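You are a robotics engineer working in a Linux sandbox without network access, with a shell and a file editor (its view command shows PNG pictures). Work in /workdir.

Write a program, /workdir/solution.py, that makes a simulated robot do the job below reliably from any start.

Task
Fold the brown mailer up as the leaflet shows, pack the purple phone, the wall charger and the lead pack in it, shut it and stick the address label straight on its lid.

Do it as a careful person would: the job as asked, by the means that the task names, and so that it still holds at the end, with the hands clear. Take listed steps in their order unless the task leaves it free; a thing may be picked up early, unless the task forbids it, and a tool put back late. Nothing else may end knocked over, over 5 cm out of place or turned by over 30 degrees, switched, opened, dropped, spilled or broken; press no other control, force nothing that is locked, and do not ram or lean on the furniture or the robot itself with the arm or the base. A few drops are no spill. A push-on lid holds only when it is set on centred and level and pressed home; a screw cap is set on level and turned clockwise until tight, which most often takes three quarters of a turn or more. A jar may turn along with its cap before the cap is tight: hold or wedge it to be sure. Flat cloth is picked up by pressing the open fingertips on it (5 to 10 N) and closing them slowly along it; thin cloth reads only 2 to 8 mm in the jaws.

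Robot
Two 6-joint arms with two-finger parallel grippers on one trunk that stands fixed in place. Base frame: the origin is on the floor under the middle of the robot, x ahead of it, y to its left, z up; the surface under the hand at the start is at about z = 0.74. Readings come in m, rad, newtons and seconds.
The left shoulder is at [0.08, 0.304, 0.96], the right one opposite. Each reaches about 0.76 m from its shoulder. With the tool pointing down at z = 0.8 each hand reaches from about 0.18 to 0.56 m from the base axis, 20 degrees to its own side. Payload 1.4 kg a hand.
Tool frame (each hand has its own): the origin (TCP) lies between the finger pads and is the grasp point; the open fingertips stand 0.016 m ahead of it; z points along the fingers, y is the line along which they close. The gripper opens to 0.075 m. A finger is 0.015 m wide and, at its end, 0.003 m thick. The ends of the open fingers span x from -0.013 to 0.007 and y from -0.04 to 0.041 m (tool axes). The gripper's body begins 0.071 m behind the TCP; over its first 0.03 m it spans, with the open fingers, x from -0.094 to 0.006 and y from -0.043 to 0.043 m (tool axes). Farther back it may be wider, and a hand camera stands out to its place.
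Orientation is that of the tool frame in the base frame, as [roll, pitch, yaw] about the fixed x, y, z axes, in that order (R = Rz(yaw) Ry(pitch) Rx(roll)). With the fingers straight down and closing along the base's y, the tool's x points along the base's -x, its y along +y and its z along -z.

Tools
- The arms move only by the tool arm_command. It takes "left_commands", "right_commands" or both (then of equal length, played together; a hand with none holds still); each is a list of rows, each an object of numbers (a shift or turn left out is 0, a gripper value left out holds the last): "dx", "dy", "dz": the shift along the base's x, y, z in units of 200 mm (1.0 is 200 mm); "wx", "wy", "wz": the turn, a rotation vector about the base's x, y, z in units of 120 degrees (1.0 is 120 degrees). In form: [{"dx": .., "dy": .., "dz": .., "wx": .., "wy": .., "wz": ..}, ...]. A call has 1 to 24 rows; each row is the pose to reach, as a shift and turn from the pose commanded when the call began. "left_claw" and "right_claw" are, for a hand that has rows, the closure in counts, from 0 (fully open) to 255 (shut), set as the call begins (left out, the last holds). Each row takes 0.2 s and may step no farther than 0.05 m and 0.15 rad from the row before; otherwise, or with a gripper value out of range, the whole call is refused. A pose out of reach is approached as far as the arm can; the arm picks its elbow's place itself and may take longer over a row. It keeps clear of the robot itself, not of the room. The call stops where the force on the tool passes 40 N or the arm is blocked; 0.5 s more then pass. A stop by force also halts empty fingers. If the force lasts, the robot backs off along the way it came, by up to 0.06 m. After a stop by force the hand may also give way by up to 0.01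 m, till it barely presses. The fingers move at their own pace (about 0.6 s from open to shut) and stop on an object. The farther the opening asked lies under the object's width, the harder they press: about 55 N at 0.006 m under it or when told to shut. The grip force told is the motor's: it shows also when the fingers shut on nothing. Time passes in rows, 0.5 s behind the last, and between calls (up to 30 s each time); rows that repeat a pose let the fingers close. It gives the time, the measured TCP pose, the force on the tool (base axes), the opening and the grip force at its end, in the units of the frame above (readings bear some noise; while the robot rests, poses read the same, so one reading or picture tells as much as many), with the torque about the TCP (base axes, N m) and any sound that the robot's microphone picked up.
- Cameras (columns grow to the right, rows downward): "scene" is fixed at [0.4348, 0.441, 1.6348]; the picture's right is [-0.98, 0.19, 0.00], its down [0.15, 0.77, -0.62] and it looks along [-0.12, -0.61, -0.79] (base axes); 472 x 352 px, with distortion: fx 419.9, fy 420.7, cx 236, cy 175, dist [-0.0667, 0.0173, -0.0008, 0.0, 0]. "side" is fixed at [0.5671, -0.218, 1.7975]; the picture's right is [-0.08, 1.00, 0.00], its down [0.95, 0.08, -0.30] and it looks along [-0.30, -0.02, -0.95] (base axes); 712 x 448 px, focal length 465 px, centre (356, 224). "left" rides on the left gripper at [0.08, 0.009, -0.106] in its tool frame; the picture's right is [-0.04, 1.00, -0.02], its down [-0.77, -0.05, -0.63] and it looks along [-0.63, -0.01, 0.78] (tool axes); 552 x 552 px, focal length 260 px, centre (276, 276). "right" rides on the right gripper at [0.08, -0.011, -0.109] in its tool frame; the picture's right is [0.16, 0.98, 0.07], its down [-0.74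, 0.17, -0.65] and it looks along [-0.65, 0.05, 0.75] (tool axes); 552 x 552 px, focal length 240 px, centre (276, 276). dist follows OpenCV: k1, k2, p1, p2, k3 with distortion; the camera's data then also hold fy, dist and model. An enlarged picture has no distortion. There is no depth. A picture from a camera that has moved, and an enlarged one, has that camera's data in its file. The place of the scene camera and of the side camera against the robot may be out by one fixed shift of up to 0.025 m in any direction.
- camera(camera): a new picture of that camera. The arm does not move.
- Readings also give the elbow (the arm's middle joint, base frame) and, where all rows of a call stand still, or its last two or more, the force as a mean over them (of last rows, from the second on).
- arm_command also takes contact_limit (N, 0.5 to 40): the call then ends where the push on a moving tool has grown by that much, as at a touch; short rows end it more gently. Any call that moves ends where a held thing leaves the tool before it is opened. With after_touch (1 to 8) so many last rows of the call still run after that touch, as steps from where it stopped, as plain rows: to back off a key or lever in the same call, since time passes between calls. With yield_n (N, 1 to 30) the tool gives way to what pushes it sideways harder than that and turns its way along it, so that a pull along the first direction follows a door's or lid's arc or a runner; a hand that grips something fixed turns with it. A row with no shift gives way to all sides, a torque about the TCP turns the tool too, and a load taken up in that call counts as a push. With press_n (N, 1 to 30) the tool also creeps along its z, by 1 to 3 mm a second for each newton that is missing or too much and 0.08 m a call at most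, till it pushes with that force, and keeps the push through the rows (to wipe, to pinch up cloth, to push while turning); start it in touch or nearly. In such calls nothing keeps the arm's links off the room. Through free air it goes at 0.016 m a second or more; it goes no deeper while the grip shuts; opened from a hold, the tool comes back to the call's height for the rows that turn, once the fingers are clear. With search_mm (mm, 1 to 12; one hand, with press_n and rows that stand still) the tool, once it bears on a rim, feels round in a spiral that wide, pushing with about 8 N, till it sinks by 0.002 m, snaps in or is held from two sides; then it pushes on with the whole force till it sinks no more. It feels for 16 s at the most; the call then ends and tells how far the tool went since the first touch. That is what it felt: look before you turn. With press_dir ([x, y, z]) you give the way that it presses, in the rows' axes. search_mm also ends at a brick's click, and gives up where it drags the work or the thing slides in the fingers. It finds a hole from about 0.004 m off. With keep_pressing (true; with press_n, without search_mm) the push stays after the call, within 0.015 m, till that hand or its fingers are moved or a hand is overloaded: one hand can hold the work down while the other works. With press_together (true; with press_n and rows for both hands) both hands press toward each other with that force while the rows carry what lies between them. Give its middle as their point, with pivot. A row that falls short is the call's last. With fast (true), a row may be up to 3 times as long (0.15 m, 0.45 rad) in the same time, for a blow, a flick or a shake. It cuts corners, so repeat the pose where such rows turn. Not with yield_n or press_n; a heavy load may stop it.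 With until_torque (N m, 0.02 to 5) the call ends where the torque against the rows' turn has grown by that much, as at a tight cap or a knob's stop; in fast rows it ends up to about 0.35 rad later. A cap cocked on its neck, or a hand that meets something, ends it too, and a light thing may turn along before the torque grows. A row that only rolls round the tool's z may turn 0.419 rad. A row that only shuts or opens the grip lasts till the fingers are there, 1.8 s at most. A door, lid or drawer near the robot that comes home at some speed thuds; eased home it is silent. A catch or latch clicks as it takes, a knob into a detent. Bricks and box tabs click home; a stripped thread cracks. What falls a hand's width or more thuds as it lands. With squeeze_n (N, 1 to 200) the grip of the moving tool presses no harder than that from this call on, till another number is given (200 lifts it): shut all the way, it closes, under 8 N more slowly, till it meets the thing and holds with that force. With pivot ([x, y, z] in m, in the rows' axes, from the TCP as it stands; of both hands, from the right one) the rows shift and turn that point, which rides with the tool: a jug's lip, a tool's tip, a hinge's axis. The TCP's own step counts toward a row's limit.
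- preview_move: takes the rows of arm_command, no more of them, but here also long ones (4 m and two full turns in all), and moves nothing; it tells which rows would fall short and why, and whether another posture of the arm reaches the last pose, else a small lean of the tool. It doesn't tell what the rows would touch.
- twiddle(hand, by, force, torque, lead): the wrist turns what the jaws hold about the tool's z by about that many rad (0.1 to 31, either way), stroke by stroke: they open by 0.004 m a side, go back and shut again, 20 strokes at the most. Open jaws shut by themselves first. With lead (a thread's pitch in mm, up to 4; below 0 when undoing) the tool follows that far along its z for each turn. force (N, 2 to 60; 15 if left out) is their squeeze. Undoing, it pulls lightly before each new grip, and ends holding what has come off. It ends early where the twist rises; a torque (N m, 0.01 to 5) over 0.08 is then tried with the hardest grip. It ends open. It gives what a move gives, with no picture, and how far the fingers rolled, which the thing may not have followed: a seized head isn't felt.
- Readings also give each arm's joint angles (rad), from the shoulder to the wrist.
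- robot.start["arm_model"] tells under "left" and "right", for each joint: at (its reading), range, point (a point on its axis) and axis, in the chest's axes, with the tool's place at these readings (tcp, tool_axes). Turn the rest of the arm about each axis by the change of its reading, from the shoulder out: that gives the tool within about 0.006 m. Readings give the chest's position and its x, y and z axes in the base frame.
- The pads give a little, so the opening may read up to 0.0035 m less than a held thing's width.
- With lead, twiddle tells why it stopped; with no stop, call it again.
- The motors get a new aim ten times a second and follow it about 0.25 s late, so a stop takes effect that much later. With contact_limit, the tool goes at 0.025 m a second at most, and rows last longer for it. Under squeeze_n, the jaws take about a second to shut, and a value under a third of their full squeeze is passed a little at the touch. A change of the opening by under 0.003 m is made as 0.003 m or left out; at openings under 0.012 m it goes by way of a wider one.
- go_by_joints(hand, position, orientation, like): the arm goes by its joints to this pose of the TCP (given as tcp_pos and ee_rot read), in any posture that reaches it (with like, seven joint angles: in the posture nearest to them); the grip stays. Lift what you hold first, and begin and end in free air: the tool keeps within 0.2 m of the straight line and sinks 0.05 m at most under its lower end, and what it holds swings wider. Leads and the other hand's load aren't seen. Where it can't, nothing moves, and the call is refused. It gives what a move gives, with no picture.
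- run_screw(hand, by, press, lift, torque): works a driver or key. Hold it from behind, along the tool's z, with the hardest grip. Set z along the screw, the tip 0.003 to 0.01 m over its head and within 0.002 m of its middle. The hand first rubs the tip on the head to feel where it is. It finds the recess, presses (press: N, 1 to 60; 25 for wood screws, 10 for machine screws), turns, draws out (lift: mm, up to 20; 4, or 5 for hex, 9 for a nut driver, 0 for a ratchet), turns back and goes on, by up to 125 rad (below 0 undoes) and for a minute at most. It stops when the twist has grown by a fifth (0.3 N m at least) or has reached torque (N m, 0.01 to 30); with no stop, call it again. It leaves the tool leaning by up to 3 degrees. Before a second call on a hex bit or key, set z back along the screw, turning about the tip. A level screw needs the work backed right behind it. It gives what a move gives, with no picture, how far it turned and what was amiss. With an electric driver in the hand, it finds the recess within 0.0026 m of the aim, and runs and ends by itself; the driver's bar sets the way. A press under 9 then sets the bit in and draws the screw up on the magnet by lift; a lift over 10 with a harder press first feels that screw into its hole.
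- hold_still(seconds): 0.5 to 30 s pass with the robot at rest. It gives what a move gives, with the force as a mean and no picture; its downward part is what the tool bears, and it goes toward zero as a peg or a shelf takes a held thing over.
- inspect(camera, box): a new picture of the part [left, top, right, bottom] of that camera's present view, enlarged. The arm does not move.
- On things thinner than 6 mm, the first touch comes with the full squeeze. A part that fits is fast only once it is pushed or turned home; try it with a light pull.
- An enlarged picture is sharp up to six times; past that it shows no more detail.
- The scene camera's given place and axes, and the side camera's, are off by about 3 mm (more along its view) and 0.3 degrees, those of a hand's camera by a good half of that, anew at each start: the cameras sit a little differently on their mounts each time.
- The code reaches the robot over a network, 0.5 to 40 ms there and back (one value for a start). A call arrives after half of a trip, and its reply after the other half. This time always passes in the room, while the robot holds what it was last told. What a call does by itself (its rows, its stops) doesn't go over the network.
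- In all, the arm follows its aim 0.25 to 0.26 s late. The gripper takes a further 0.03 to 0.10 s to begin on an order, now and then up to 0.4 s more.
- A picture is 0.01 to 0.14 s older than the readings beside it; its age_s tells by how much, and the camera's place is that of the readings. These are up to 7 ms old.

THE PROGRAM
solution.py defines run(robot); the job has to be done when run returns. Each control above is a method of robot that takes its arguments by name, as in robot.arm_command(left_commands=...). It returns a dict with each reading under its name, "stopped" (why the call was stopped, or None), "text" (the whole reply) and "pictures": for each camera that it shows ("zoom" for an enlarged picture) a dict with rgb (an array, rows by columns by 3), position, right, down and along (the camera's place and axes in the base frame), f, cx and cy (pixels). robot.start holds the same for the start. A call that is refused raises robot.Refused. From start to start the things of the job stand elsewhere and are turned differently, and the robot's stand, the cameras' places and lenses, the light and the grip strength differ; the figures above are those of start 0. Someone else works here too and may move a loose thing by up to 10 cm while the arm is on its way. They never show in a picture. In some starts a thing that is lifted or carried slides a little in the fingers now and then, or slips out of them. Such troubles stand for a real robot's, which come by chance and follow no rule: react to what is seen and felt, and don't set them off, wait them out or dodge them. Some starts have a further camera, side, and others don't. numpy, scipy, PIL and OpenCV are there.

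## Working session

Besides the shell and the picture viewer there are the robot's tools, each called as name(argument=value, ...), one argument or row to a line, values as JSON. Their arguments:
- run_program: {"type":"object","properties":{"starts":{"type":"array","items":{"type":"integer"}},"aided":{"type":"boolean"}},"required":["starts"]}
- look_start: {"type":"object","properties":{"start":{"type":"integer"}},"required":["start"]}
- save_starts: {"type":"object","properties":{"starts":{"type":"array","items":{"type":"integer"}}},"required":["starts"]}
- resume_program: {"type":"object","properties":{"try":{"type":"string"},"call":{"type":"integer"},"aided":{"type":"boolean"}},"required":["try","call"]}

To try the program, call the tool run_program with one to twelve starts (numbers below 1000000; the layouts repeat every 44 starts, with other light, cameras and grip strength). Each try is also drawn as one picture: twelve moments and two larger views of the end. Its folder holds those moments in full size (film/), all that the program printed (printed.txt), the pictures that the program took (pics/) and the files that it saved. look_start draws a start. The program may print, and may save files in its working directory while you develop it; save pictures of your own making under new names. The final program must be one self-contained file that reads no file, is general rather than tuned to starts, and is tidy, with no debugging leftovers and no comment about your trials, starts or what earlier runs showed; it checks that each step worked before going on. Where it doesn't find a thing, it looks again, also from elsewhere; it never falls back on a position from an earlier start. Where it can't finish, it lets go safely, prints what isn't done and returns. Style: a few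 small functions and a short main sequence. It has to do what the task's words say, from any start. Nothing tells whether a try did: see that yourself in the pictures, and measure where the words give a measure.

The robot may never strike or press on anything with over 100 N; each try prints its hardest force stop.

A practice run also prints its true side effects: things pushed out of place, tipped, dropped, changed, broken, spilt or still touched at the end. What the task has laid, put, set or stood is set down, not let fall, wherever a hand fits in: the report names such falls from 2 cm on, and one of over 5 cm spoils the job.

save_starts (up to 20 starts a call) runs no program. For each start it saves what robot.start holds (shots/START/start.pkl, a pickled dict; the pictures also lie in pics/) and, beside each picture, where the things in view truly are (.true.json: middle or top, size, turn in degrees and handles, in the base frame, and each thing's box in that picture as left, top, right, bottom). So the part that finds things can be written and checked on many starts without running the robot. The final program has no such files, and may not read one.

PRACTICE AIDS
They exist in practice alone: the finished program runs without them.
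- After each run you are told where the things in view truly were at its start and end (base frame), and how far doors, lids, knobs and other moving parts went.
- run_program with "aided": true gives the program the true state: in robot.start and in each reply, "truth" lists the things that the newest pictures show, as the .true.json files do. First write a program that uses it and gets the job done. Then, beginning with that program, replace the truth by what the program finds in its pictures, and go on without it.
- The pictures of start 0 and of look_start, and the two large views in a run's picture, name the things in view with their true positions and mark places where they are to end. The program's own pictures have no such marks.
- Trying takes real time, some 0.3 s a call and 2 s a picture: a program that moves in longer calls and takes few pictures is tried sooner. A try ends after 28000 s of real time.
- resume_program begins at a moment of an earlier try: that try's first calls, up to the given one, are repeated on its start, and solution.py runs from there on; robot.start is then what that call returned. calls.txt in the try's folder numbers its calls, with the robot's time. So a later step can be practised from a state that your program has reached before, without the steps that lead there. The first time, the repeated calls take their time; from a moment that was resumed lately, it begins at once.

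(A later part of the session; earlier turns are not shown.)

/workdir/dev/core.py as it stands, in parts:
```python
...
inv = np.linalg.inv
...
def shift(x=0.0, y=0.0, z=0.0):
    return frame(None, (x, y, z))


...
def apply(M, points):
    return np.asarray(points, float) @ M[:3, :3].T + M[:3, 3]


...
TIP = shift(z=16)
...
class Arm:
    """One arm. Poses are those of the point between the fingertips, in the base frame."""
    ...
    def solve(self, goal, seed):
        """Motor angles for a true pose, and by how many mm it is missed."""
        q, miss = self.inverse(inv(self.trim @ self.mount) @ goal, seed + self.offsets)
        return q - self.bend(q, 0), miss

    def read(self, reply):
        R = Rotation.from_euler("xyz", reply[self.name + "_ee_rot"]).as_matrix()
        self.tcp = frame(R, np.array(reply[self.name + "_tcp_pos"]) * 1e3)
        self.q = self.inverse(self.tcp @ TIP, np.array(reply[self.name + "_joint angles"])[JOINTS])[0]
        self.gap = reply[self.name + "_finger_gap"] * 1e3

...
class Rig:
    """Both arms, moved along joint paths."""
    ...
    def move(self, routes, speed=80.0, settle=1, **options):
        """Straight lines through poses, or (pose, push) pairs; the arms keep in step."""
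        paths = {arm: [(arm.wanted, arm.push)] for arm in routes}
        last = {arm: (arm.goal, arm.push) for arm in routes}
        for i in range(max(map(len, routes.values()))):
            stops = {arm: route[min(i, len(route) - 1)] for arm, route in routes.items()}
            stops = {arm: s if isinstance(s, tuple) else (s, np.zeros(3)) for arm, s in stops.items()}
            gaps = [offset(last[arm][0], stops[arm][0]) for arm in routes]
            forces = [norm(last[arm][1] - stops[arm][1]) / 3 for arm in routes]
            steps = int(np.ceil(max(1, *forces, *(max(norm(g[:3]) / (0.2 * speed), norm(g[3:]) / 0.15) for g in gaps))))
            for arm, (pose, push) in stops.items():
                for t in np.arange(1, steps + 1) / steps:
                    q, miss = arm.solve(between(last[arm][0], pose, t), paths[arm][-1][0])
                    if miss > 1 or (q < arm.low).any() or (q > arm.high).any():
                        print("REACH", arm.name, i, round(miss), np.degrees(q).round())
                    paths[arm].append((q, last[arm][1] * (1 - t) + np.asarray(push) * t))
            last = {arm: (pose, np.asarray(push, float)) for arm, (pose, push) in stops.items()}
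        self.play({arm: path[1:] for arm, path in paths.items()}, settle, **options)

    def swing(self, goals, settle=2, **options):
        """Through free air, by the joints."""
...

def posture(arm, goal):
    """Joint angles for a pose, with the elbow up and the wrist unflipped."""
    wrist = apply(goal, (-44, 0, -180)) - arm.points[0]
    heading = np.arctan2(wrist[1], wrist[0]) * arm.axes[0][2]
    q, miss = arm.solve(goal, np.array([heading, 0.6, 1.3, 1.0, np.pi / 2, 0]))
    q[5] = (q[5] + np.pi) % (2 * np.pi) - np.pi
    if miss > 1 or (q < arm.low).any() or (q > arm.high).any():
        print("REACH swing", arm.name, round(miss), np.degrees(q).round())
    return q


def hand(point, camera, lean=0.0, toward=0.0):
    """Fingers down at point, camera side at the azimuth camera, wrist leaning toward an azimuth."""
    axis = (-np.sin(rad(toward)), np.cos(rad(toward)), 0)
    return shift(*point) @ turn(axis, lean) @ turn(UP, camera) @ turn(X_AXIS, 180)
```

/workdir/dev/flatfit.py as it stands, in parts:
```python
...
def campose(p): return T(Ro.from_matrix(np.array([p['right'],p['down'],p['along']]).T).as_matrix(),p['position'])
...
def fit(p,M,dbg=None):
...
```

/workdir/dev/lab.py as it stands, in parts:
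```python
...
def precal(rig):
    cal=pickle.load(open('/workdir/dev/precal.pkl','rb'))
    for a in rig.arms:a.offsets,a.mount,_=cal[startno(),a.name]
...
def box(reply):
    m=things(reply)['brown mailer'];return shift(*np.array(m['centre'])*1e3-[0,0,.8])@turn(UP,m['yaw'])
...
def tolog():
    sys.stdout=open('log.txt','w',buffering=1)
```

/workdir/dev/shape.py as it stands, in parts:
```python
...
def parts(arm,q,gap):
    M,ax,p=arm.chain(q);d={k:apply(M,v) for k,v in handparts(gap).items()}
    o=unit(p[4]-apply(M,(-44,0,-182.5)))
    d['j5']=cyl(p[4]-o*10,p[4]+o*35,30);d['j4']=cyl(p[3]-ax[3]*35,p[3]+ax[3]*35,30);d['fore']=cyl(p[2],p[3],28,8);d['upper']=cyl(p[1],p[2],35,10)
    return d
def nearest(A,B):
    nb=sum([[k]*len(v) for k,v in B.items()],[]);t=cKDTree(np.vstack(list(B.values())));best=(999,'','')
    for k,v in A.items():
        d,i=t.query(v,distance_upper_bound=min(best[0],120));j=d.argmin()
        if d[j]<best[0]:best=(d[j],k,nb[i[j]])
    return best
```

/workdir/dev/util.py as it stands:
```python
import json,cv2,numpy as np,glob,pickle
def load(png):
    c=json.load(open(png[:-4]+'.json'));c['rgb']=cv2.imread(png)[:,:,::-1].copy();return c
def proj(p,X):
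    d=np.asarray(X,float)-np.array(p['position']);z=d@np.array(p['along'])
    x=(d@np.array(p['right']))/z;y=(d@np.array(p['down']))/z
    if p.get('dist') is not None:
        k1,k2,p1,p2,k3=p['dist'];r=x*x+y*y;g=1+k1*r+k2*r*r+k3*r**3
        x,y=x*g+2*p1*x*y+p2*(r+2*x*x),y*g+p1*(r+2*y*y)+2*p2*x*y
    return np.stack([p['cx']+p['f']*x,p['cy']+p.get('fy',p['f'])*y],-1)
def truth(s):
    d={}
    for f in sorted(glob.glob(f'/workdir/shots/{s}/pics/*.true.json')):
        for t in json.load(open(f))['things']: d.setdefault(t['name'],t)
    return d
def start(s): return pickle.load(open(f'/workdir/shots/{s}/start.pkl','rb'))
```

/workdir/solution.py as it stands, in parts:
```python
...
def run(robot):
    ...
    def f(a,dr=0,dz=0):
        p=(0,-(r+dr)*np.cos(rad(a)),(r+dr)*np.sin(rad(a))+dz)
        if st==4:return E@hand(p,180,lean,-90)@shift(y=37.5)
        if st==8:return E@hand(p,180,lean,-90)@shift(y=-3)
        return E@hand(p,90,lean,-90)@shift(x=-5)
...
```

```bash
cd /workdir && ./last
```

```text
## /workdir/runs/011_start11
3.8 swung: M[359, 11, 740] -104 t0 |l [19. 0.3 121.8] e[-1. 0.4 1.8] |r [235.4 0.4 119.5] e[1. 0.3 -0.5]
5.9 above: M[359, 11, 740] -104 t0 |l [18.6 -0.3 12.3] e[-1.4 -0.2 0.3] |r [235.4 -1.1 10.7] e[1. -1.2 0.7]
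7.0 at: M[359, 11, 740] -104 t0 |l [19.3 1.2 6.3] e[-0.7 1.3 2.3]
9.0 press: M[359, 11, 740] -104 t0 |l [16.1 -4.4 -1.2] e[-3.8 -4.1 -5.1]
11.2 ---- lean 0 3: M[359, 11, 740] -104 t0 |r [230.4 0.6 1.3] e[0. 0.5 1.3]
12.2 press: M[359, 11, 740] -104 t0 |r [232.4 -1.7 -1.5] e[2.1 -1.9 -1.6]
13.3 slide: M[359, 11, 740] -104 t0 |r [223.7 -2.4 -1.5] e[1.4 -2.5 -1.5]
14.2 push: M[359, 11, 740] -104 t0 |r [222.6 -3.2 -1.8] e[0.2 -3.3 -1.8]
15.3 ease: M[359, 11, 740] -104 t0 |r [217. 4.1 1.7] e[-5.4 4. 1.7]
16.9 lift 3: M[359, 11, 740] -104 t0 |r [211.6 8.5 9.6] e[-10.6 8.4 2.9]
18.8 lift 8: M[359, 11, 740] -104 t0 |r [208.9 5.9 20.3] e[-12.2 5.8 2.7]
REACH right 0 0 [ 12.  13. 138.  32.  87. 118.]
REACH right 0 0 [ 12.  12. 138.  32.  87. 118.]
REACH right 0 0 [ 12.  12. 138.  33.  87. 118.]
REACH right 0 0 [ 12.  12. 138.  33.  87. 118.]
22.3 lift 20: M[359, 11, 740] -104 t0 |r [202.6 3.6 44.6] e[-12.1 3.5 1.2]
25.0 ---- lean 0 6: M[359, 11, 740] -104 t0 |r [229.7 1. 0.7] e[-0.6 0.8 0.6]
25.9 press: M[359, 11, 740] -104 t0 |r [233. -1.4 -2.4] e[2.7 -1.6 -2.5]
27.0 slide: M[359, 11, 740] -104 t0 |r [223.7 -3.3 -1.9] e[1.3 -3.4 -1.9]
28.1 push: M[359, 11, 740] -104 t0 |r [221.5 -4.3 -1.9] e[-0.8 -4.4 -1.9]
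29.3 ease: M[359, 11, 740] -104 t0 |r [222.1 -3.8 -1.2] e[-0.3 -3.9 -1.2]
30.8 lift 3: M[359, 11, 740] -104 t0 ri=1 rt=1 |r [201.8 11.4 16.1] e[-20.4 11.2 9.4]
32.7 lift 8: M[359, 11, 740] -104 t0 ri=1 rt=1 |r [195.8 10.8 25.5] e[-25.3 10.7 7.8]
REACH right 0 0 [ 12.  13. 138.  32.  87. 118.]
REACH right 0 0 [ 12.  12. 138.  32.  87. 118.]
REACH right 0 0 [ 12.  12. 138.  33.  87. 118.]
REACH right 0 0 [ 12.  12. 138.  33.  87. 118.]
36.3 lift 20: M[359, 11, 740] -104 t0 ri=1 rt=1 |r [189.8 5. 48.8] e[-24.9 4.9 5.4]
REACH right 0 0 [ 13.  14. 138.  32.  89. 119.]
REACH right 0 0 [ 13.  16. 137.  31.  91. 120.]
REACH right 0 0 [ 14.  19. 137.  30.  94. 121.]
REACH right 0 0 [ 14.  19. 137.  29.  94. 121.]
REACH right 0 0 [ 14.  20. 138.  29.  94. 121.]
REACH right 0 0 [ 14.  21. 138.  28.  94. 121.]
38.9 ---- lean -8 6: M[359, 11, 740] -104 t0 ri=1 rt=1 |r [231. -0.5 1.6] e[0.7 -0.6 0.9]
REACH right 0 0 [ 14.  21. 138.  28.  94. 121.]
39.9 press: M[359, 11, 740] -104 t0 ri=1 rt=1 |r [232.3 -2.9 -0.7] e[2.1 -3.1 -1.5]
REACH right 0 0 [ 15.  21. 137.  28.  94. 121.]
REACH right 0 0 [ 15.  21. 137.  28.  94. 122.]
41.0 slide: M[359, 11, 740] -104 t0 ri=1 rt=1 |r [224. -3.7 -1.1] e[1.8 -3.8 -1.8]
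REACH right 0 0 [ 15.  21. 137.  28.  94. 122.]
REACH right 0 0 [ 15.  21. 137.  28.  94. 122.]
42.1 push: M[359, 11, 740] -104 t0 ri=1 rt=1 |r [221.9 -4.6 -1.4] e[-0.4 -4.7 -2.2]
REACH right 0 0 [ 15.  21. 137.  28.  94. 122.]
REACH right 0 0 [ 15.  21. 137.  28.  94. 122.]
43.2 ease: M[359, 11, 740] -104 t0 ri=1 rt=1 |r [222.3 -4.2 -0.3] e[0. -4.3 -1.1]
REACH right 0 0 [ 15.  21. 137.  29.  94. 122.]
REACH right 0 0 [ 15.  21. 137.  29.  94. 122.]
REACH right 0 0 [ 16.  20. 136.  30.  94. 122.]
REACH right 0 0 [ 16.  20. 136.  30.  94. 122.]
44.7 lift 3: M[359, 11, 740] -104 t0 ri=4 rt=4 |r [222.1 -3.9 6.5] e[0. -4.1 -0.9]
REACH right 0 0 [ 16.  20. 136.  30.  94. 122.]
REACH right 0 0 [ 16.  19. 136.  31.  94. 122.]
REACH right 0 0 [ 16.  19. 136.  31.  94. 122.]
REACH right 0 0 [ 16.  19. 136.  32.  94. 122.]
REACH right 0 0 [ 16.  18. 136.  32.  94. 122.]
REACH right 0 0 [ 16.  18. 136.  33.  94. 122.]
46.7 lift 8: M[359, 11, 740] -104 t0 ri=10 rt=10 |r [218.9 -4.2 18.3] e[-2.2 -4.3 -0. ]
REACH right 0 0 [ 16.  18. 135.  33.  94. 123.]
REACH right 0 0 [ 16.  17. 135.  34.  94. 123.]
REACH right 0 0 [ 16.  17. 135.  34.  94. 123.]
REACH right 0 0 [ 16.  17. 135.  35.  94. 123.]
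REACH right 0 0 [ 16.  17. 135.  35.  94. 123.]
REACH right 0 0 [ 16.  16. 135.  36.  94. 123.]
REACH right 0 0 [ 16.  16. 134.  36.  94. 123.]
REACH right 0 0 [ 16.  16. 134.  37.  94. 123.]
REACH right 0 0 [ 16.  15. 134.  37.  94. 123.]
REACH right 0 0 [ 17.  15. 134.  38.  94. 123.]
REACH right 0 0 [ 17.  15. 133.  38.  94. 123.]
REACH right 0 0 [ 17.  15. 133.  39.  94. 123.]
REACH right 0 0 [ 17.  14. 133.  39.  94. 124.]
REACH right 0 0 [ 17.  14. 133.  40.  93. 124.]
50.2 lift 20: M[359, 11, 740] -104 t0 ri=36 rt=15 |r [201.7 -3.7 44.7] e[-13. -3.9 0.6]
REACH right 0 0 [ 13.  14. 138.  32.  89. 119.]
52.9 ---- lean 8 6: M[359, 11, 740] -104 t0 ri=14 |r [230.9 0.9 -0.4] e[0.6 0.8 0.2]
53.8 press: M[359, 11, 740] -104 t0 ri=14 |r [232. -0.6 -1.4] e[1.7 -0.8 -0.8]
54.9 slide: M[359, 11, 740] -104 t0 ri=14 |r [230.8 -1.3 -1.6] e[8.5 -1.5 -0.9]
56.0 push: M[360, 13, 740] -104 t0 ri=14 |r [217.4 -0.5 1.5] e[-4.9 -0.7 2.1]
57.1 ease: M[360, 13, 740] -104 t0 ri=15 |r [217.4 -0.5 2.2] e[-5. -0.7 2.8]
58.6 lift 3: M[360, 13, 740] -104 t0 ri=18 rt=2 |r [216.3 -0.3 7.5] e[-5.8 -0.4 1.5]
60.6 lift 8: M[360, 13, 740] -104 t0 ri=26 rt=7 |r [210.3 -0.4 20.4] e[-10.8 -0.5 3.5]
64.1 lift 20: M[360, 13, 740] -104 t0 ri=28 ro=11 rt=9 |r [199.4 0.3 45.8] e[-15.3 0.2 3.1]
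REACH right 0 0 [ 11.   5. 136.  37.  80. 118.]
66.4 lift 40: M[360, 13, 740] -104 t0 ri=13 ro=2 rt=-1 |r [188.2 -0.6 80.2] e[-4.4 -0.7 -0.6]
REACH right 0 0 [ 12.   5. 135.  38.  80. 119.]
REACH right 0 0 [ 13.   5. 134.  39.  80. 120.]
REACH right 0 0 [ 14.   5. 134.  40.  80. 121.]
REACH right 0 0 [ 15.   5. 133.  41.  80. 121.]
REACH right 0 0 [ 15.   5. 132.  42.  80. 122.]
REACH right 0 0 [ 16.   5. 131.  42.  80. 123.]
REACH right 0 0 [ 17.   5. 130.  43.  80. 124.]
REACH right 0 0 [ 18.   5. 129.  44.  80. 125.]
68.8 lift 60: M[360, 13, 740] -104 t0 ri=13 ro=2 rt=-1 |r [158.5 -6.6 105.2] e[-0.4 -6.7 -3.9]
REACH right 0 0 [ 16.   4. 130.  44.  80. 123.]
REACH right 0 0 [ 15.   3. 131.  45.  80. 122.]
REACH right 0 0 [ 13.   2. 131.  45.  80. 120.]
REACH right 0 0 [ 12.   1. 132.  45.  80. 119.]
70.3 release: M[360, 13, 740] -104 t0 ri=13 ro=2 rt=-1 |r [189.8 0.7 110.6] e[-0.1 0.6 -1.2]
75.8 wait: M[360, 13, 740] -104 t0 ri=13 ro=2 rt=-1 |r [190.1 0.8 110.6] e[0.2 0.7 -1.2]
## /workdir/runs/011_start4
REACH swing right 0 [ 45.  18. 107.  56.  88. 153.]
6.1 swung: M[408, -12, 743] -110 t0 |l [28.6 44.9 120.1] e[-1.4 -0. 0.1] |r [48.8 -117.6 119.6] e[8.8 -25.5 -0.4]
REACH right 0 0 [ 45.  19. 109.  52.  88. 153.]
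REACH right 0 0 [ 45.  21. 111.  49.  88. 153.]
REACH right 0 0 [ 45.  22. 113.  46.  88. 153.]
REACH right 0 0 [ 45.  24. 114.  42.  88. 153.]
REACH right 0 0 [ 45.  26. 115.  39.  88. 153.]
REACH right 0 0 [ 45.  28. 116.  36.  88. 153.]
REACH right 0 0 [ 45.  31. 117.  33.  88. 153.]
8.2 above: M[408, -12, 743] -110 t0 |l [28.6 43.5 13.2] e[-1.4 -1.5 1.2] |r [49.2 -118.4 11.5] e[9.2 -26.3 1.5]
9.4 at: M[408, -12, 743] -110 t0 |l [28.8 45.2 6.1] e[-1.1 0.3 2.1]
11.3 press: M[408, -12, 743] -110 t0 |l [26.1 40.6 -2.2] e[-3.8 -4.3 -6.2]
REACH right 0 0 [ 45.  31. 117.  33.  88. 153.]
REACH right 0 0 [ 45.  32. 117.  32.  88. 153.]
REACH right 0 0 [ 45.  32. 117.  31.  88. 153.]
REACH right 0 0 [ 45.  33. 117.  31.  88. 153.]
13.6 ---- lean 0 3: M[408, -12, 743] -110 t0 |r [48.9 -114.6 0.6] e[8.9 -26.5 0.6]
REACH right 0 0 [ 45.  33. 117.  31.  88. 153.]
14.5 press: M[408, -12, 743] -110 t0 |r [49.4 -114.1 -0.5] e[9.4 -26. -0.6]
REACH right 0 0 [ 44.  33. 117.  31.  88. 152.]
REACH right 0 0 [ 43.  33. 116.  31.  88. 151.]
15.7 slide: M[408, -12, 743] -110 t0 |r [48.8 -103.8 -0.9] e[8.8 -23.7 -0.9]
REACH right 0 0 [ 43.  33. 116.  31.  88. 151.]
REACH right 0 0 [ 43.  33. 116.  31.  88. 151.]
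16.8 push: M[408, -12, 743] -110 t0 |r [49.8 -91.5 -1.5] e[9.8 -11.4 -1.5]
REACH right 0 0 [ 43.  33. 116.  31.  88. 151.]
REACH right 0 0 [ 43.  33. 116.  31.  88. 151.]
17.9 ease: M[408, -12, 743] -110 t0 |r [44.2 -89. 2.6] e[4.2 -9. 2.6]
REACH right 0 0 [ 43.  33. 116.  32.  88. 151.]
REACH right 0 0 [ 43.  33. 116.  32.  88. 151.]
19.1 lift 3: M[408, -12, 743] -110 t0 |r [43. -88.9 3.6] e[3. -8.9 0.4]
REACH right 0 0 [ 43.  32. 116.  32.  88. 151.]
REACH right 0 0 [ 43.  32. 116.  33.  88. 151.]
REACH right 0 0 [ 43.  32. 116.  33.  88. 151.]
20.4 lift 8: M[408, -12, 743] -110 t0 |r [43.7 -88.3 8.1] e[3.7 -8.9 -0.5]
REACH right 0 0 [ 43.  32. 116.  33.  88. 151.]
REACH right 0 0 [ 43.  31. 115.  34.  88. 151.]
REACH right 0 0 [ 43.  31. 115.  34.  88. 151.]
REACH right 0 0 [ 43.  31. 115.  34.  88. 151.]
REACH right 0 0 [ 43.  31. 115.  35.  88. 151.]
REACH right 0 0 [ 43.  31. 115.  35.  88. 151.]
REACH right 0 0 [ 43.  30. 115.  36.  88. 151.]
22.5 lift 20: M[408, -12, 743] -110 t0 |r [45.8 -84. 18.9] e[5.8 -7.7 -2.2]
REACH right 0 0 [ 44.  31. 116.  34.  88. 152.]
REACH right 0 0 [ 45.  31. 117.  33.  88. 153.]
REACH right 0 0 [ 45.  32. 117.  32.  88. 153.]
REACH right 0 0 [ 45.  32. 117.  31.  88. 153.]
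REACH right 0 0 [ 45.  33. 117.  31.  88. 153.]
25.0 ---- lean 0 6: M[408, -12, 743] -110 t0 |r [47.7 -110.6 2.9] e[7.7 -22.5 2.9]
REACH right 0 0 [ 45.  33. 117.  31.  88. 153.]
25.9 press: M[408, -12, 743] -110 t0 |r [50.4 -112.1 -0.6] e[10.4 -24. -0.6]
REACH right 0 0 [ 44.  33. 117.  31.  88. 152.]
REACH right 0 0 [ 43.  33. 116.  31.  88. 151.]
27.1 slide: M[408, -12, 743] -110 t0 |r [50.3 -103.7 -0.7] e[10.3 -23.6 -0.7]
REACH right 0 0 [ 43.  33. 116.  31.  88. 151.]
REACH right 0 0 [ 43.  33. 116.  31.  88. 151.]
28.2 push: M[408, -12, 743] -110 t0 |r [49.7 -87.7 -1.3] e[9.8 -7.6 -1.3]
REACH right 0 0 [ 43.  33. 116.  31.  88. 151.]
REACH right 0 0 [ 43.  33. 116.  31.  88. 151.]
29.3 ease: M[408, -12, 743] -110 t0 |r [33.8 -80.9 4.5] e[-6.1 -0.8 4.5]
REACH right 0 0 [ 43.  33. 116.  32.  88. 151.]
REACH right 0 0 [ 43.  33. 116.  32.  88. 151.]
30.5 lift 3: M[408, -12, 743] -110 t0 |r [30.1 -77.5 9.8] e[-9.8 2.5 6.5]
REACH right 0 0 [ 43.  32. 116.  32.  88. 151.]
REACH right 0 0 [ 43.  32. 116.  33.  88. 151.]
REACH right 0 0 [ 43.  32. 116.  33.  88. 151.]
31.8 lift 8: M[408, -12, 743] -110 t0 |r [33.3 -75.6 13.4] e[-6.7 3.9 4.8]
REACH right 0 0 [ 43.  32. 116.  33.  88. 151.]
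REACH right 0 0 [ 43.  31. 115.  34.  88. 151.]
REACH right 0 0 [ 43.  31. 115.  34.  88. 151.]
REACH right 0 0 [ 43.  31. 115.  34.  88. 151.]
REACH right 0 0 [ 43.  31. 115.  35.  88. 151.]
REACH right 0 0 [ 43.  31. 115.  35.  88. 151.]
REACH right 0 0 [ 43.  30. 115.  36.  88. 151.]
33.9 lift 20: M[408, -12, 743] -110 t0 |r [41.3 -73.5 20.5] e[1.3 2.8 -0.5]
REACH right 0 0 [ 42.  32. 114.  36.  85. 150.]
REACH right 0 0 [ 41.  35. 112.  37.  81. 149.]
REACH right 0 0 [ 41.  35. 113.  37.  81. 149.]
REACH right 0 0 [ 41.  36. 113.  36.  81. 149.]
REACH right 0 0 [ 41.  36. 113.  35.  81. 149.]
36.4 ---- lean -8 6: M[408, -12, 743] -110 t0 |r [47.4 -109.9 4.2] e[7.5 -21.4 9.4]
REACH right 0 0 [ 41.  36. 113.  35.  81. 149.]
37.4 press: M[408, -12, 743] -110 t0 |r [47.8 -108.9 3.7] e[7.8 -20.5 8.9]
REACH right 0 0 [ 40.  37. 112.  36.  81. 148.]
REACH right 0 0 [ 40.  37. 112.  36.  82. 147.]
38.5 slide: M[408, -12, 743] -110 t0 |r [48. -108.5 3.7] e[8. -28.1 8.9]
REACH right 0 0 [ 40.  37. 112.  36.  82. 147.]
REACH right 0 0 [ 40.  37. 112.  36.  82. 147.]
39.6 push: M[408, -12, 743] -110 t0 |r [33.6 -48.5 4.1] e[-6.3 31.9 9.3]
REACH right 0 0 [ 40.  37. 112.  36.  82. 147.]
REACH right 0 0 [ 40.  37. 112.  36.  82. 147.]
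40.7 ease: M[408, -12, 743] -110 t0 |r [28.6 -61.6 5.3] e[-11.4 18.9 10.5]
REACH right 0 0 [ 40.  37. 111.  36.  82. 147.]
REACH right 0 0 [ 40.  37. 111.  37.  82. 147.]
41.9 lift 3: M[408, -12, 743] -110 t0 |r [34.4 -65.7 4.9] e[-5.5 14.7 6.9]
REACH right 0 0 [ 40.  36. 111.  37.  82. 147.]
REACH right 0 0 [ 40.  36. 111.  37.  82. 147.]
REACH right 0 0 [ 40.  36. 111.  38.  82. 147.]
43.2 lift 8: M[408, -12, 743] -110 t0 |r [36.7 -66.8 6. ] e[-3.3 13. 2.7]
REACH right 0 0 [ 40.  36. 111.  38.  82. 147.]
REACH right 0 0 [ 40.  35. 111.  39.  82. 147.]
REACH right 0 0 [ 40.  35. 111.  39.  82. 147.]
REACH right 0 0 [ 39.  35. 111.  39.  82. 147.]
REACH right 0 0 [ 39.  35. 110.  40.  82. 147.]
REACH right 0 0 [ 39.  34. 110.  40.  82. 147.]
REACH right 0 0 [ 39.  34. 110.  40.  82. 147.]
45.3 lift 20: M[408, -12, 743] -110 t0 |r [41. -65.9 15. ] e[1.1 10.9 -0.9]
REACH right 0 0 [ 44.  31. 116.  34.  88. 152.]
REACH right 0 0 [ 49.  28. 120.  29.  96. 156.]
REACH right 0 0 [ 49.  29. 121.  28.  96. 156.]
REACH right 0 0 [ 49.  29. 121.  28.  96. 156.]
REACH right 0 0 [ 49.  30. 121.  27.  96. 156.]
47.8 ---- lean 8 6: M[408, -12, 743] -110 t0 |r [50.1 -115.5 4. ] e[10.1 -27.1 -1.3]
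REACH right 0 0 [ 49.  30. 121.  27.  96. 156.]
48.8 press: M[408, -12, 743] -110 t0 |r [52.2 -116.5 2.1] e[12.3 -28. -3.1]
REACH right 0 0 [ 48.  30. 120.  27.  96. 156.]
REACH right 0 0 [ 47.  30. 120.  27.  96. 155.]
49.9 slide: M[408, -12, 743] -110 t0 |r [53.9 -110.1 1.3] e[13.9 -29.6 -4. ]
REACH right 0 0 [ 47.  30. 120.  27.  96. 155.]
REACH right 0 0 [ 47.  30. 120.  27.  96. 155.]
51.0 push: M[408, -12, 743] -110 t0 |r [53.5 -92.8 3.3] e[13.5 -12.4 -1.9]
REACH right 0 0 [ 47.  30. 120.  27.  96. 155.]
REACH right 0 0 [ 47.  30. 120.  27.  96. 155.]
52.2 ease: M[408, -12, 743] -110 t0 |r [33.7 -77.6 11.2] e[-6.2 2.9 6. ]
REACH right 0 0 [ 47.  30. 120.  27.  96. 155.]
REACH right 0 0 [ 47.  30. 120.  28.  96. 155.]
53.3 lift 3: M[408, -12, 743] -110 t0 |r [36. -78.2 11.7] e[-3.9 2.2 3.2]
REACH right 0 0 [ 47.  30. 120.  28.  96. 155.]
REACH right 0 0 [ 47.  29. 120.  28.  96. 155.]
REACH right 0 0 [ 47.  29. 120.  29.  96. 155.]
54.6 lift 8: M[408, -12, 743] -110 t0 |r [38.4 -78.3 16.1] e[-1.5 1.6 2.3]
REACH right 0 0 [ 47.  29. 120.  29.  96. 155.]
REACH right 0 0 [ 47.  29. 119.  30.  96. 155.]
REACH right 0 0 [ 47.  28. 119.  30.  96. 155.]
REACH right 0 0 [ 47.  28. 119.  30.  96. 155.]
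REACH right 0 0 [ 47.  28. 119.  31.  96. 155.]
REACH right 0 0 [ 47.  28. 119.  31.  96. 155.]
REACH right 0 0 [ 47.  27. 119.  31.  96. 155.]
56.9 lift 20: M[408, -12, 743] -110 t0 |r [46.9 -75.3 23.6] e[7. 1.4 -2.7]
## /workdir/runs/011_start8
REACH swing right 0 [ 59.   5. 122.  50.  89. 154.]
4.2 swung: M[348, 12, 742] -94 t0 |l [30. 45. 121.2] e[-0.1 -0.1 1.2] |r [48.4 -158.2 120. ] e[8.3 -25.5 0.1]
REACH right 0 0 [ 59.   6. 124.  47.  89. 154.]
REACH right 0 0 [ 59.   8. 126.  43.  89. 154.]
REACH right 0 0 [ 59.  10. 128.  39.  89. 154.]
REACH right 0 0 [ 59.  12. 130.  35.  89. 154.]
REACH right 0 0 [ 59.  15. 131.  31.  89. 154.]
REACH right 0 0 [ 59.  17. 133.  27.  89. 154.]
REACH right 0 0 [ 59.  20. 134.  23.  89. 154.]
```

```bash
cd /workdir && python3 - <<'E'
s=open('dev/core.py').read()
s=s.replace('''print("REACH", arm.name, i, round(miss), np.degrees(q).round())''','''unreachable(arm, q, miss)''')
s=s.replace('''print("REACH swing", arm.name, round(miss), np.degrees(q).round())''','''unreachable(arm, q, miss)''')
s=s.replace('''def posture(arm, goal):''','''def unreachable(arm, q, miss):
    raise RuntimeError(f"{arm.name} misses by {miss:.0f} at {np.degrees(q).round()}")


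def posture(arm, goal):''')
open('dev/core.py','w').write(s)
E
cat > dev/dry.py <<'E'
# kinematic dry run of solution.py: python3 dev/dry.py start...
import sys;sys.path[:0]=['/workdir/dev','/workdir']
import core,lab,util,shape,numpy as np,traceback,io,contextlib
from core import *
def line():
    return [f.lineno for f in traceback.extract_stack() if f.filename.endswith(('solution.py','steps.py'))]
seen={}
def warn(kind,val,info=''):
    k=(kind,tuple(line()))
    if k not in seen or val<seen[k][0]:seen[k]=(val,info)
core.unreachable=lambda a,q,m:warn('REACH '+a.name,-m-np.degrees(np.maximum(q-a.high,a.low-q).max()),np.degrees(q).round())
def play(self,paths,settle=1,**o):
    for a in self.arms:
        if a.name+'_claw' in o:a.gap=75*(1-o[a.name+'_claw']/255)
    n=max(map(len,paths.values()));self.reply['t']=round(self.reply['t']+.2*(n+settle)+.5,1)
    for i in sorted({*range(0,n,3),n-1}):
        for a,p in paths.items():a.wanted,a.push=p[min(i,len(p)-1)];a.q=a.aim=a.wanted
        P={a:{k:apply(a.mount,v[::3]) for k,v in shape.parts(a,a.q+a.offsets,a.gap).items()} for a in self.arms}
        d=shape.nearest(*P.values())
        if d[0]<(20 if {d[1],d[2]}&{'j4','j5','fore','upper'} else 8):warn('HANDS',d[0],d[1:])
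        for a in paths:
            for k,v in P[a].items():
                b=np.hypot(np.maximum(v[:,0]-145,0),np.maximum(np.abs(v[:,2]-820)-30,0)).min()
                if b<22:warn('BEAM '+a.name,b,k)
                z=v[:,2].min()-TZ
                if z<(-3 if k in('f1','f2') else 6):warn('TABLE '+a.name,z,k)
core.Rig.play=play
class Robot:
    def __init__(s,st):
        s.start=util.start(st);s.start['truth']=list(util.truth(st).values())
    def __getattr__(s,k):return lambda **o:s.start
lab.tolog=lambda:None
for st in map(int,sys.argv[1:]):
    lab.startno=lambda:st
    sys.modules.pop('solution',None);sys.modules.pop('steps',None);import solution
    r=Robot(st);TZ=lab.box(r.start)[2,3];seen.clear();r.dry=True
    with contextlib.redirect_stdout(io.StringIO()):solution.run(r)
    print('start',st,'t',r.start['t'])
    for (k,l),(v,i) in seen.items():print(' ',k,l,round(v),i)
E
python3 dev/dry.py 4 8 11; python3 -c "
import sys;sys.path.insert(0,'dev')
from lab import *
for s in ('left','right'):
  a=Arm(util.start(4),s);print(np.degrees(a.low),np.degrees(a.high),a.points[:2])"
```

```text
start 4 t 54.8
  REACH right (16,) -35 [ 45.  18. 107.  56.  88. 153.]
  REACH right (17,) -35 [ 45.  31. 117.  33.  88. 153.]
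  REACH right (22,) -38 [ 49.  28. 120.  29.  96. 156.]
  REACH right (23,) -38 [ 49.  30. 121.  27.  96. 156.]
  REACH right (24,) -38 [ 49.  30. 121.  27.  96. 156.]
  REACH right (25,) -38 [ 48.  30. 120.  27.  96. 156.]
  REACH right (26,) -37 [ 47.  30. 120.  27.  96. 155.]
  REACH right (27,) -37 [ 47.  30. 120.  27.  96. 155.]
  REACH right (29,) -37 [ 47.  30. 120.  27.  96. 155.]
  TABLE right (23,) -7 f1
  TABLE right (24,) -7 f1
  TABLE right (25,) -7 f1
  TABLE right (26,) -7 f1
  TABLE right (27,) -7 f1
  TABLE right (29,) -5 f1
start 8 t 54.2
  REACH right (16,) -36 [ 59.   5. 122.  50.  89. 154.]
  REACH right (17,) -36 [ 59.  20. 134.  23.  89. 154.]
  BEAM right (17,) 17 rail
  REACH right (22,) -40 [ 64.  18. 137.  19.  96. 158.]
  BEAM right (22,) 8 rail
  REACH right (23,) -40 [ 64.  21. 137.  16.  96. 158.]
  BEAM right (23,) 8 rail
  REACH right (24,) -40 [ 64.  21. 137.  16.  96. 158.]
  BEAM right (24,) 8 rail
  REACH right (25,) -40 [ 63.  21. 137.  16.  96. 158.]
  REACH right (26,) -39 [ 62.  21. 137.  16.  96. 157.]
  REACH right (27,) -39 [ 62.  21. 137.  16.  96. 157.]
  REACH right (29,) -39 [ 62.  21. 137.  16.  96. 157.]
  BEAM right (25,) 11 rail
  BEAM right (26,) 16 rail
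  BEAM right (27,) 16 rail
  BEAM right (29,) 16 rail
start 11 t 63.0
  REACH right (29,) -6 [ 17.  14. 133.  40.  93. 124.]
  REACH right (22,) -3 [ 14.  19. 137.  30.  94. 121.]
  REACH right (23,) -3 [ 14.  19. 137.  29.  94. 121.]
  REACH right (24,) -3 [ 14.  21. 138.  28.  94. 121.]
  REACH right (25,) -4 [ 15.  21. 137.  28.  94. 122.]
  REACH right (26,) -4 [ 15.  21. 137.  28.  94. 122.]
  REACH right (27,) -4 [ 15.  21. 137.  28.  94. 122.]
[-148.  -88.    2.  -88.    2. -118.] [173. 118. 175.  88. 178. 118.] [[ 59.9 300.1 919.1]
 [ 75.  313.3 960. ]]
[-148.  -88.    2.  -88.    2. -118.] [173. 118. 175.  88. 178. 118.] [[  59.9 -299.9  919.1]
 [  77.2 -309.9  960. ]]
```

```bash
cd /workdir && cat > solution.py <<'E'
import sys;sys.path.insert(0,'/workdir/dev')
from lab import *
def run(robot):
    tolog();rig=Rig(robot);precal(rig);L,R=rig.arms;B=box(robot.start);log=[]
    H=lambda z,l=0,t=0:B@hand((0,-60,z),-90,l,t)
    rig.swing({R:H(80)},right_claw=255)
    for t,ls in((90,(-30,-20,-12,-6,0,6,12,20,28)),(0,(-30,-20,-10,-5,5,10,20,30,45))):
        for l in ls:
            rig.move({R:[shift(z=6)@R.goal,H(10,l,t)]},settle=1)
            rig.move({R:[H(2,l,t),(H(2,l,t),(0,0,-3))]},speed=20,settle=3)
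            r=robot.camera(camera='right');log.append((t,l,R.pose,R.tcp,r['pictures']['right']))
    rig.move({R:[H(80)]})
    pickle.dump((B,log),open('/tmp/tip.pkl','wb'))
E
python3 dev/dry.py 4
```

```text
start 4 t 70.0
  REACH right (9,) -2879 [  44.   74.   38. 2967.   97.   63.]
  BEAM right (9,) 0 motor
  REACH right (10,) -3177 [  46.  151.   75. 2343.  100.   66.]
  BEAM right (10,) 0 motor
  TABLE right (10,) -261 j4
  REACH right (12,) -2853 [  41.   44.   76. 2941.   88.   59.]
```

run_program(
  starts=[4],
  aided=true,
)

```text
start 4: the program crashed; ended at 32 s after 28 calls; force stops 0; side effects: mailer is still touched; picture: runs/012_start4/film.png
truly, at the start (base frame, m): brown mailer middle [0.408, -0.012, 0.743], turned -110.0 degrees; purple phone middle [0.622, 0.203, 0.75], turned -127.0 degrees; brown mailer inside top [0.412, -0.013, 0.744], turned -110.0 degrees; wall charger middle [0.33, 0.228, 0.75], turned -94.0 degrees; lead pack middle [0.555, 0.292, 0.75], turned -172.0 degrees; address label middle [0.488, -0.35, 0.817], turned -110.0 degrees; blue phone plug middle [0.396, -0.473, 0.746], turned -95.0 degrees; blue usb plug middle [0.391, -0.528, 0.747], turned -95.0 degrees; blue lead middle [0.286, -0.491, 0.744]; black banana plug middle [0.388, -0.586, 0.748], turned -95.0 degrees; black lead middle [0.275, -0.604, 0.744]; black banana plug middle [0.383, -0.642, 0.748], turned -95.0 degrees; label feeder middle [0.526, -0.364, 0.78], turned -110.0 degrees; red banana plug middle [0.378, -0.701, 0.748], turned -95.0 degrees; brown mailer right inner wall middle [0.344, -0.189, 0.743], turned to 0.0 degrees (shut 90.0, open 0.0); brown mailer right wall top middle [0.355, -0.158, 0.743], turned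 to 0.0 degrees (shut 90.0, open 0.0)
truly, at the end (base frame, m): brown mailer middle [0.408, -0.012, 0.743], turned -110.0 degrees; purple phone middle [0.622, 0.203, 0.75], turned -127.0 degrees; brown mailer inside top [0.412, -0.013, 0.744], turned -110.0 degrees; wall charger middle [0.33, 0.228, 0.75], turned -94.0 degrees; lead pack middle [0.555, 0.292, 0.75], turned -172.0 degrees; address label middle [0.488, -0.35, 0.817], turned -110.0 degrees; brown mailer front wall middle [0.326, 0.018, 0.743], turned to 0.0 degrees (shut 90.0, open 0.0); brown mailer right front ear middle [0.289, -0.089, 0.743], turned to 0.0 degrees (shut 90.0, open 0.0); brown mailer left front ear middle [0.366, 0.123, 0.743], turned to 0.0 degrees (shut 90.0, open 0.0); brown mailer right outer wall middle [0.366, -0.127, 0.743], turned to 0.0 degrees (shut 90.0, open 0.0); brown mailer left outer wall middle [0.449, 0.103, 0.743], turned to 0.0 degrees (shut 90.0, open 0.0); brown mailer back wall middle [0.49, -0.042, 0.743], turned to -0.0 degrees (shut 90.0, open 0.0); brown mailer right wall top middle [0.355, -0.158, 0.743], turned to -0.0 degrees (shut 90.0, open 0.0); brown mailer left wall top middle [0.461, 0.134, 0.743], turned to -0.0 degrees (shut 90.0, open 0.0); brown mailer right back ear middle [0.45, -0.147, 0.743], turned to 0.0 degrees (shut 90.0, open 0.0); brown mailer left back ear middle [0.527, 0.065, 0.743], turned to 0.0 degrees (shut 90.0, open 0.0)
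truly, parts that move: brown mailer right inner wall turns from 90 (shut) to 0 (open) degrees: 0 at the start, 0 to 0 on the way, 0 at the end; brown mailer right wall top turns from 90 (shut) to 0 (open) degrees: 0 at the start, 0 to 0 on the way, -0 at the end; brown mailer front wall turns from 90 (shut) to 0 (open) degrees: 0 at the start, 0 to 0 on the way, 0 at the end; brown mailer right front ear turns from 90 (shut) to 0 (open) degrees: -0 at the start, -0 to -0 on the way, 0 at the end; brown mailer left front ear turns from 90 (shut) to 0 (open) degrees: -0 at the start, -0 to -0 on the way, 0 at the end; brown mailer right outer wall turns from 90 (shut) to 0 (open) degrees: -0 at the start, -0 to -0 on the way, 0 at the end; brown mailer left outer wall turns from 90 (shut) to 0 (open) degrees: -0 at the start, -0 to -0 on the way, 0 at the end; brown mailer back wall turns from 90 (shut) to 0 (open) degrees: -0 at the start, -0 to -0 on the way, -0 at the end
Traceback (most recent call last):
  File "solution.py", line 9, in run
    rig.move({R:[shift(z=6)@R.goal,H(10,l,t)]},settle=1)
    ~~~~~~~~^^^^^^^^^^^^^^^^^^^^^^^^^^^^^^^^^^^^^^^^^^^^
  File "/workdir/dev/core.py", line 220, in move
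    unreachable(arm, q, miss)
    ~~~~~~~~~~~^^^^^^^^^^^^^^
  File "/workdir/dev/core.py", line 240, in unreachable
    raise RuntimeError(f"{arm.name} misses by {miss:.0f} at {np.degrees(q).round()}")
RuntimeError: right misses by 42 at [ 40.  88.  17. 103.  87.  58.]
```

```bash
cd /workdir && cat > /tmp/a.py <<'E'
import sys;sys.path.insert(0,'/workdir/dev')
from lab import *
import flatfit as ff
B,log=pickle.load(open('/tmp/tip.pkl','rb'))
np.set_printoptions(precision=2)
D=[]
for t,l,pose,tcp,p in log:
    C=ff.campose(p);C[:3,3]*=1e3;eye=inv(tcp@TIP)@C
    M=inv(B@shift(z=1.6))@pose@eye;M[:3,3]/=1e3
    M,n,r,_=ff.fit(p,M);M[:3,3]*=1e3
    T=M@inv(eye);d=-T[2,:3]
    print(t,l,n,round(r,2),'down in tool',np.degrees(np.arcsin(d[:2])),'tip',T[:3,3],'read',apply(inv(B@shift(z=1.6)),pose[:3,3]))
    D.append((t,d,T[2,3]))
for (t,d,h),(t1,d1,h1) in zip(D,D[1:]):
    if t==t1:
        k=[0,2] if t==90 else [1,2]
        print(t,np.linalg.solve([d[k],d1[k]],[h,h1]))
print(pickle.load(open('/workdir/dev/precal.pkl','rb'))[4,'right'][2])
E
python3 /tmp/a.py
```

```text
90 -30 14 0.2 down in tool [24.41 12.57] tip [ 56.21 -74.5   35.36] read [ -0.02 -59.99   0.4 ]
90 -20 16 0.49 down in tool [28.68  0.64] tip [ 53.53 -82.   -22.53] read [ -0.02 -59.99   0.4 ]
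90 -12 1 0.0 down in tool [ 26.18 -11.69] tip [ 48.98 -85.14 -38.57] read [ -0.02 -59.99   0.4 ]
90 -6 10 0.15 down in tool [29.06 12.06] tip [ 18.44 -41.28  21.82] read [ -0.02 -59.99   0.4 ]
90 0 13 0.12 down in tool [10.31  2.23] tip [ 22.52 -72.24  13.38] read [ -0.02 -59.99   0.4 ]
90 6 12 0.12 down in tool [1.66 6.75] tip [ 39.67 -92.91  62.38] read [ -0.02 -59.99   0.4 ]
90 12 6 0.13 down in tool [ 4.41 11.67] tip [ 22.   -53.71  49.59] read [ -0.02 -59.99   0.4 ]
90 20 6 0.06 down in tool [-22.9   -8.34] tip [-12.9  -95.87  -7.38] read [ -0.02 -59.99   0.4 ]
90 28 8 0.15 down in tool [-29.27  -0.87] tip [  10.3  -103.55   -4.61] read [ -0.01 -59.99   0.4 ]
0 -30 20 0.57 down in tool [ 48.49 -14.02] tip [ 126.33 -129.67   41.09] read [ 143.45 -124.1    12.15]
0 -20 1 0.0 down in tool [-1.76 24.23] tip [  7.8  -59.96  -5.3 ] read [ -0.02 -59.99   0.4 ]
0 -10 1 0.0 down in tool [-1.93 10.71] tip [  5.19 -67.11  -3.05] read [ -0.02 -59.99   0.4 ]
0 -5 0 0.0 down in tool [17.9  20.53] tip [ -7.07 -25.6   35.63] read [ -0.02 -59.99   0.4 ]
0 5 0 0.0 down in tool [18.92 17.04] tip [  8.76 -27.35  29.84] read [ -0.02 -59.99   0.4 ]
0 10 0 0.0 down in tool [18.27 11.64] tip [  9.45 -37.81  19.81] read [ -0.02 -59.99   0.4 ]
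0 20 0 0.0 down in tool [  0.59 -22.56] tip [-10.79 -66.26   3.76] read [ -0.02 -59.98   0.4 ]
0 30 0 0.0 down in tool [  0. -30.] tip [ -0.02 -59.98   0.41] read [ -0.02 -59.98   0.41]
0 45 70 0.03 down in tool [  2.49 -64.32] tip [ 36.3  -54.21 -39.21] read [ -0.02 -59.98   0.41]
90 [-824.46  425.3 ]
90 [ 434.73 -263.48]
90 [1029.99 -563.83]
90 [31.    7.97]
90 [-321.97   72.23]
90 [-243.3    69.94]
90 [116.32  41.64]
90 [-21.36 -17.26]
0 [-85.91  32.87]
0 [-10.4   -1.14]
0 [209.39 -42.74]
0 [100.49   0.44]
0 [109.16  -2.39]
0 [27.29 15.41]
0 [22.25 13.32]
0 [60.43 35.36]
[-3.89  3.57  2.55  0.    0.   -0.  ]
```

```bash
cd /workdir && sed -i 's/hand((0,-60,z),-90,l,t)/hand((70,-70,z),-90,l,t)/; s/(-30,-20,-10,-5,5,10,20,30,45)/(-25,-15,-7,0,7,15,25,40)/' solution.py && python3 dev/dry.py 4
```

```text
start 4 t 56.6
```

run_program(
  starts=[4],
  aided=true,
)

```text
start 4: the program crashed; ended at 6 s after 2 calls; force stops 0; side effects: none; picture: runs/013_start4/film.png
truly, at the start (base frame, m): brown mailer middle [0.408, -0.012, 0.743], turned -110.0 degrees; purple phone middle [0.622, 0.203, 0.75], turned -127.0 degrees; brown mailer inside top [0.412, -0.013, 0.744], turned -110.0 degrees; wall charger middle [0.33, 0.228, 0.75], turned -94.0 degrees; lead pack middle [0.555, 0.292, 0.75], turned -172.0 degrees; address label middle [0.488, -0.35, 0.817], turned -110.0 degrees; blue phone plug middle [0.396, -0.473, 0.746], turned -95.0 degrees; blue usb plug middle [0.391, -0.528, 0.747], turned -95.0 degrees; blue lead middle [0.286, -0.491, 0.744]; black banana plug middle [0.388, -0.586, 0.748], turned -95.0 degrees; black lead middle [0.275, -0.604, 0.744]; black banana plug middle [0.383, -0.642, 0.748], turned -95.0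 degrees; label feeder middle [0.526, -0.364, 0.78], turned -110.0 degrees; red banana plug middle [0.378, -0.701, 0.748], turned -95.0 degrees; brown mailer right inner wall middle [0.344, -0.189, 0.743], turned to 0.0 degrees (shut 90.0, open 0.0); brown mailer right wall top middle [0.355, -0.158, 0.743], turned to 0.0 degrees (shut 90.0, open 0.0)
truly, at the end (base frame, m): brown mailer middle [0.408, -0.012, 0.743], turned -110.0 degrees; purple phone middle [0.622, 0.203, 0.75], turned -127.0 degrees; brown mailer inside top [0.412, -0.013, 0.744], turned -110.0 degrees; wall charger middle [0.33, 0.228, 0.75], turned -94.0 degrees; lead pack middle [0.555, 0.292, 0.75], turned -172.0 degrees; address label middle [0.488, -0.35, 0.817], turned -110.0 degrees; brown mailer right front ear middle [0.289, -0.089, 0.743], turned to -0.0 degrees (shut 90.0, open 0.0); brown mailer front wall middle [0.327, 0.017, 0.743], turned to 0.0 degrees (shut 90.0, open 0.0); brown mailer right outer wall middle [0.366, -0.127, 0.743], turned to -0.0 degrees (shut 90.0, open 0.0); brown mailer right wall top middle [0.355, -0.158, 0.743], turned to 0.0 degrees (shut 90.0, open 0.0); brown mailer right inner wall middle [0.344, -0.189, 0.743], turned to 0.0 degrees (shut 90.0, open 0.0); brown mailer right back ear middle [0.45, -0.148, 0.743], turned to 0.0 degrees (shut 90.0, open 0.0); brown mailer back wall middle [0.49, -0.042, 0.743], turned to -0.0 degrees (shut 90.0, open 0.0); brown mailer left front ear middle [0.366, 0.123, 0.743], turned to -0.0 degrees (shut 90.0, open 0.0); brown mailer left outer wall middle [0.45, 0.103, 0.743], turned to -0.0 degrees (shut 90.0, open 0.0); brown mailer left wall top middle [0.461, 0.134, 0.743], turned to 0.0 degrees (shut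 90.0, open 0.0)
truly, parts that move: brown mailer right inner wall turns from 90 (shut) to 0 (open) degrees: 0 at the start, 0 to 0 on the way, 0 at the end; brown mailer right wall top turns from 90 (shut) to 0 (open) degrees: 0 at the start, 0 to 0 on the way, 0 at the end; brown mailer right front ear turns from 90 (shut) to 0 (open) degrees: -0 at the start, -0 to -0 on the way, -0 at the end; brown mailer front wall turns from 90 (shut) to 0 (open) degrees: 0 at the start, 0 to 0 on the way, 0 at the end; brown mailer right outer wall turns from 90 (shut) to 0 (open) degrees: -0 at the start, -0 to -0 on the way, -0 at the end; brown mailer right back ear turns from 90 (shut) to 0 (open) degrees: 0 at the start, 0 to 0 on the way, 0 at the end; brown mailer back wall turns from 90 (shut) to 0 (open) degrees: -0 at the start, -0 to -0 on the way, -0 at the end; brown mailer left front ear turns from 90 (shut) to 0 (open) degrees: -0 at the start, -0 to -0 on the way, -0 at the end
Traceback (most recent call last):
  File "solution.py", line 9, in run
    rig.move({R:[shift(z=6)@R.goal,H(10,l,t)]},settle=1)
    ~~~~~~~~^^^^^^^^^^^^^^^^^^^^^^^^^^^^^^^^^^^^^^^^^^^^
  File "/workdir/dev/core.py", line 223, in move
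    self.play({arm: path[1:] for arm, path in paths.items()}, settle, **options)
    ~~~~~~~~~^^^^^^^^^^^^^^^^^^^^^^^^^^^^^^^^^^^^^^^^^^^^^^^^^^^^^^^^^^^^^^^^^^^
  File "/workdir/dev/core.py", line 204, in play
    raise RuntimeError([l for l in self.reply["text"].split("\n") if "out of reach" in l])
RuntimeError: ["right hand out of reach, approached as far as the arm can: row 6 (row 6: the arm would meet the robot's body; short by 0.003 m and 0.017 rad)"]
```

```bash
cd /workdir && python3 /tmp/a.py
```

```text
90 -30 15 0.18 down in tool [22.45 -3.11] tip [ 72.96 -82.8  -19.51] read [ 69.97 -69.99   0.4 ]
90 -20 14 0.13 down in tool [18.78 -0.26] tip [ 72.88 -59.51  -0.17] read [ 69.97 -69.98   0.4 ]
90 -12 15 0.2 down in tool [13.07  0.33] tip [ 70.61 -73.58  14.94] read [ 69.97 -69.98   0.4 ]
90 -6 16 0.13 down in tool [11.97  1.58] tip [ 59.81 -78.9   20.82] read [ 69.97 -69.98   0.4 ]
90 0 16 0.08 down in tool [8.85 1.06] tip [ 64.09 -74.67  25.13] read [ 69.97 -69.98   0.4 ]
90 6 3 0.01 down in tool [-8.1  -3.72] tip [ 62.58 -77.69   1.46] read [ 69.97 -69.98   0.4 ]
90 12 3 0.02 down in tool [-20.88  -3.94] tip [ 63.52 -97.09  -5.07] read [ 69.98 -69.98   0.4 ]
90 20 2 0.0 down in tool [-22.26  -1.22] tip [ 66.05 -77.38   1.66] read [ 69.98 -69.98   0.39]
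90 28 3 0.05 down in tool [-41.64   7.16] tip [  76.94 -117.72    2.07] read [ 69.98 -69.98   0.39]
0 -25 1 0.0 down in tool [-2.03 27.33] tip [ 77.49 -76.61  -2.44] read [ 69.97 -69.98   0.39]
0 -15 1 0.0 down in tool [ 0.74 15.13] tip [ 72.8  -67.85   1.38] read [ 69.97 -69.98   0.39]
0 -7 2 0.0 down in tool [0.4  2.17] tip [ 56.49 -70.85   3.72] read [ 69.97 -69.98   0.4 ]
0 0 16 0.08 down in tool [8.85 1.06] tip [ 64.09 -74.67  25.13] read [ 69.97 -69.98   0.4 ]
0 7 17 0.1 down in tool [8.3  1.13] tip [ 66.26 -83.38  28.83] read [ 69.97 -69.98   0.4 ]
0 15 17 0.12 down in tool [9.05 1.08] tip [ 60.55 -81.45  24.77] read [ 69.97 -69.98   0.4 ]
0 25 0 0.0 down in tool [ 2.99 -5.31] tip [  86.04 -119.48  -56.12] read [ 69.97 -69.97   0.41]
0 40 2 0.02 down in tool [ -2.57 -36.97] tip [ 75.03 -81.57 -12.86] read [ 69.97 -69.97   0.41]
90 [-283.85   96.34]
90 [-143.94   48.76]
90 [-295.95   84.06]
90 [-73.58  36.9 ]
90 [80.28 12.93]
90 [28.81  5.59]
90 [-269.44 -108.51]
90 [-2.07  0.95]
0 [-16.93   6.  ]
0 [-9.87  4.1 ]
0 [-1135.52    46.74]
0 [3203.94  -34.69]
0 [4937.74  -69.23]
0 [726.63  11.2 ]
0 [-60.99 -62.11]
[-3.89  3.57  2.55  0.    0.   -0.  ]
```

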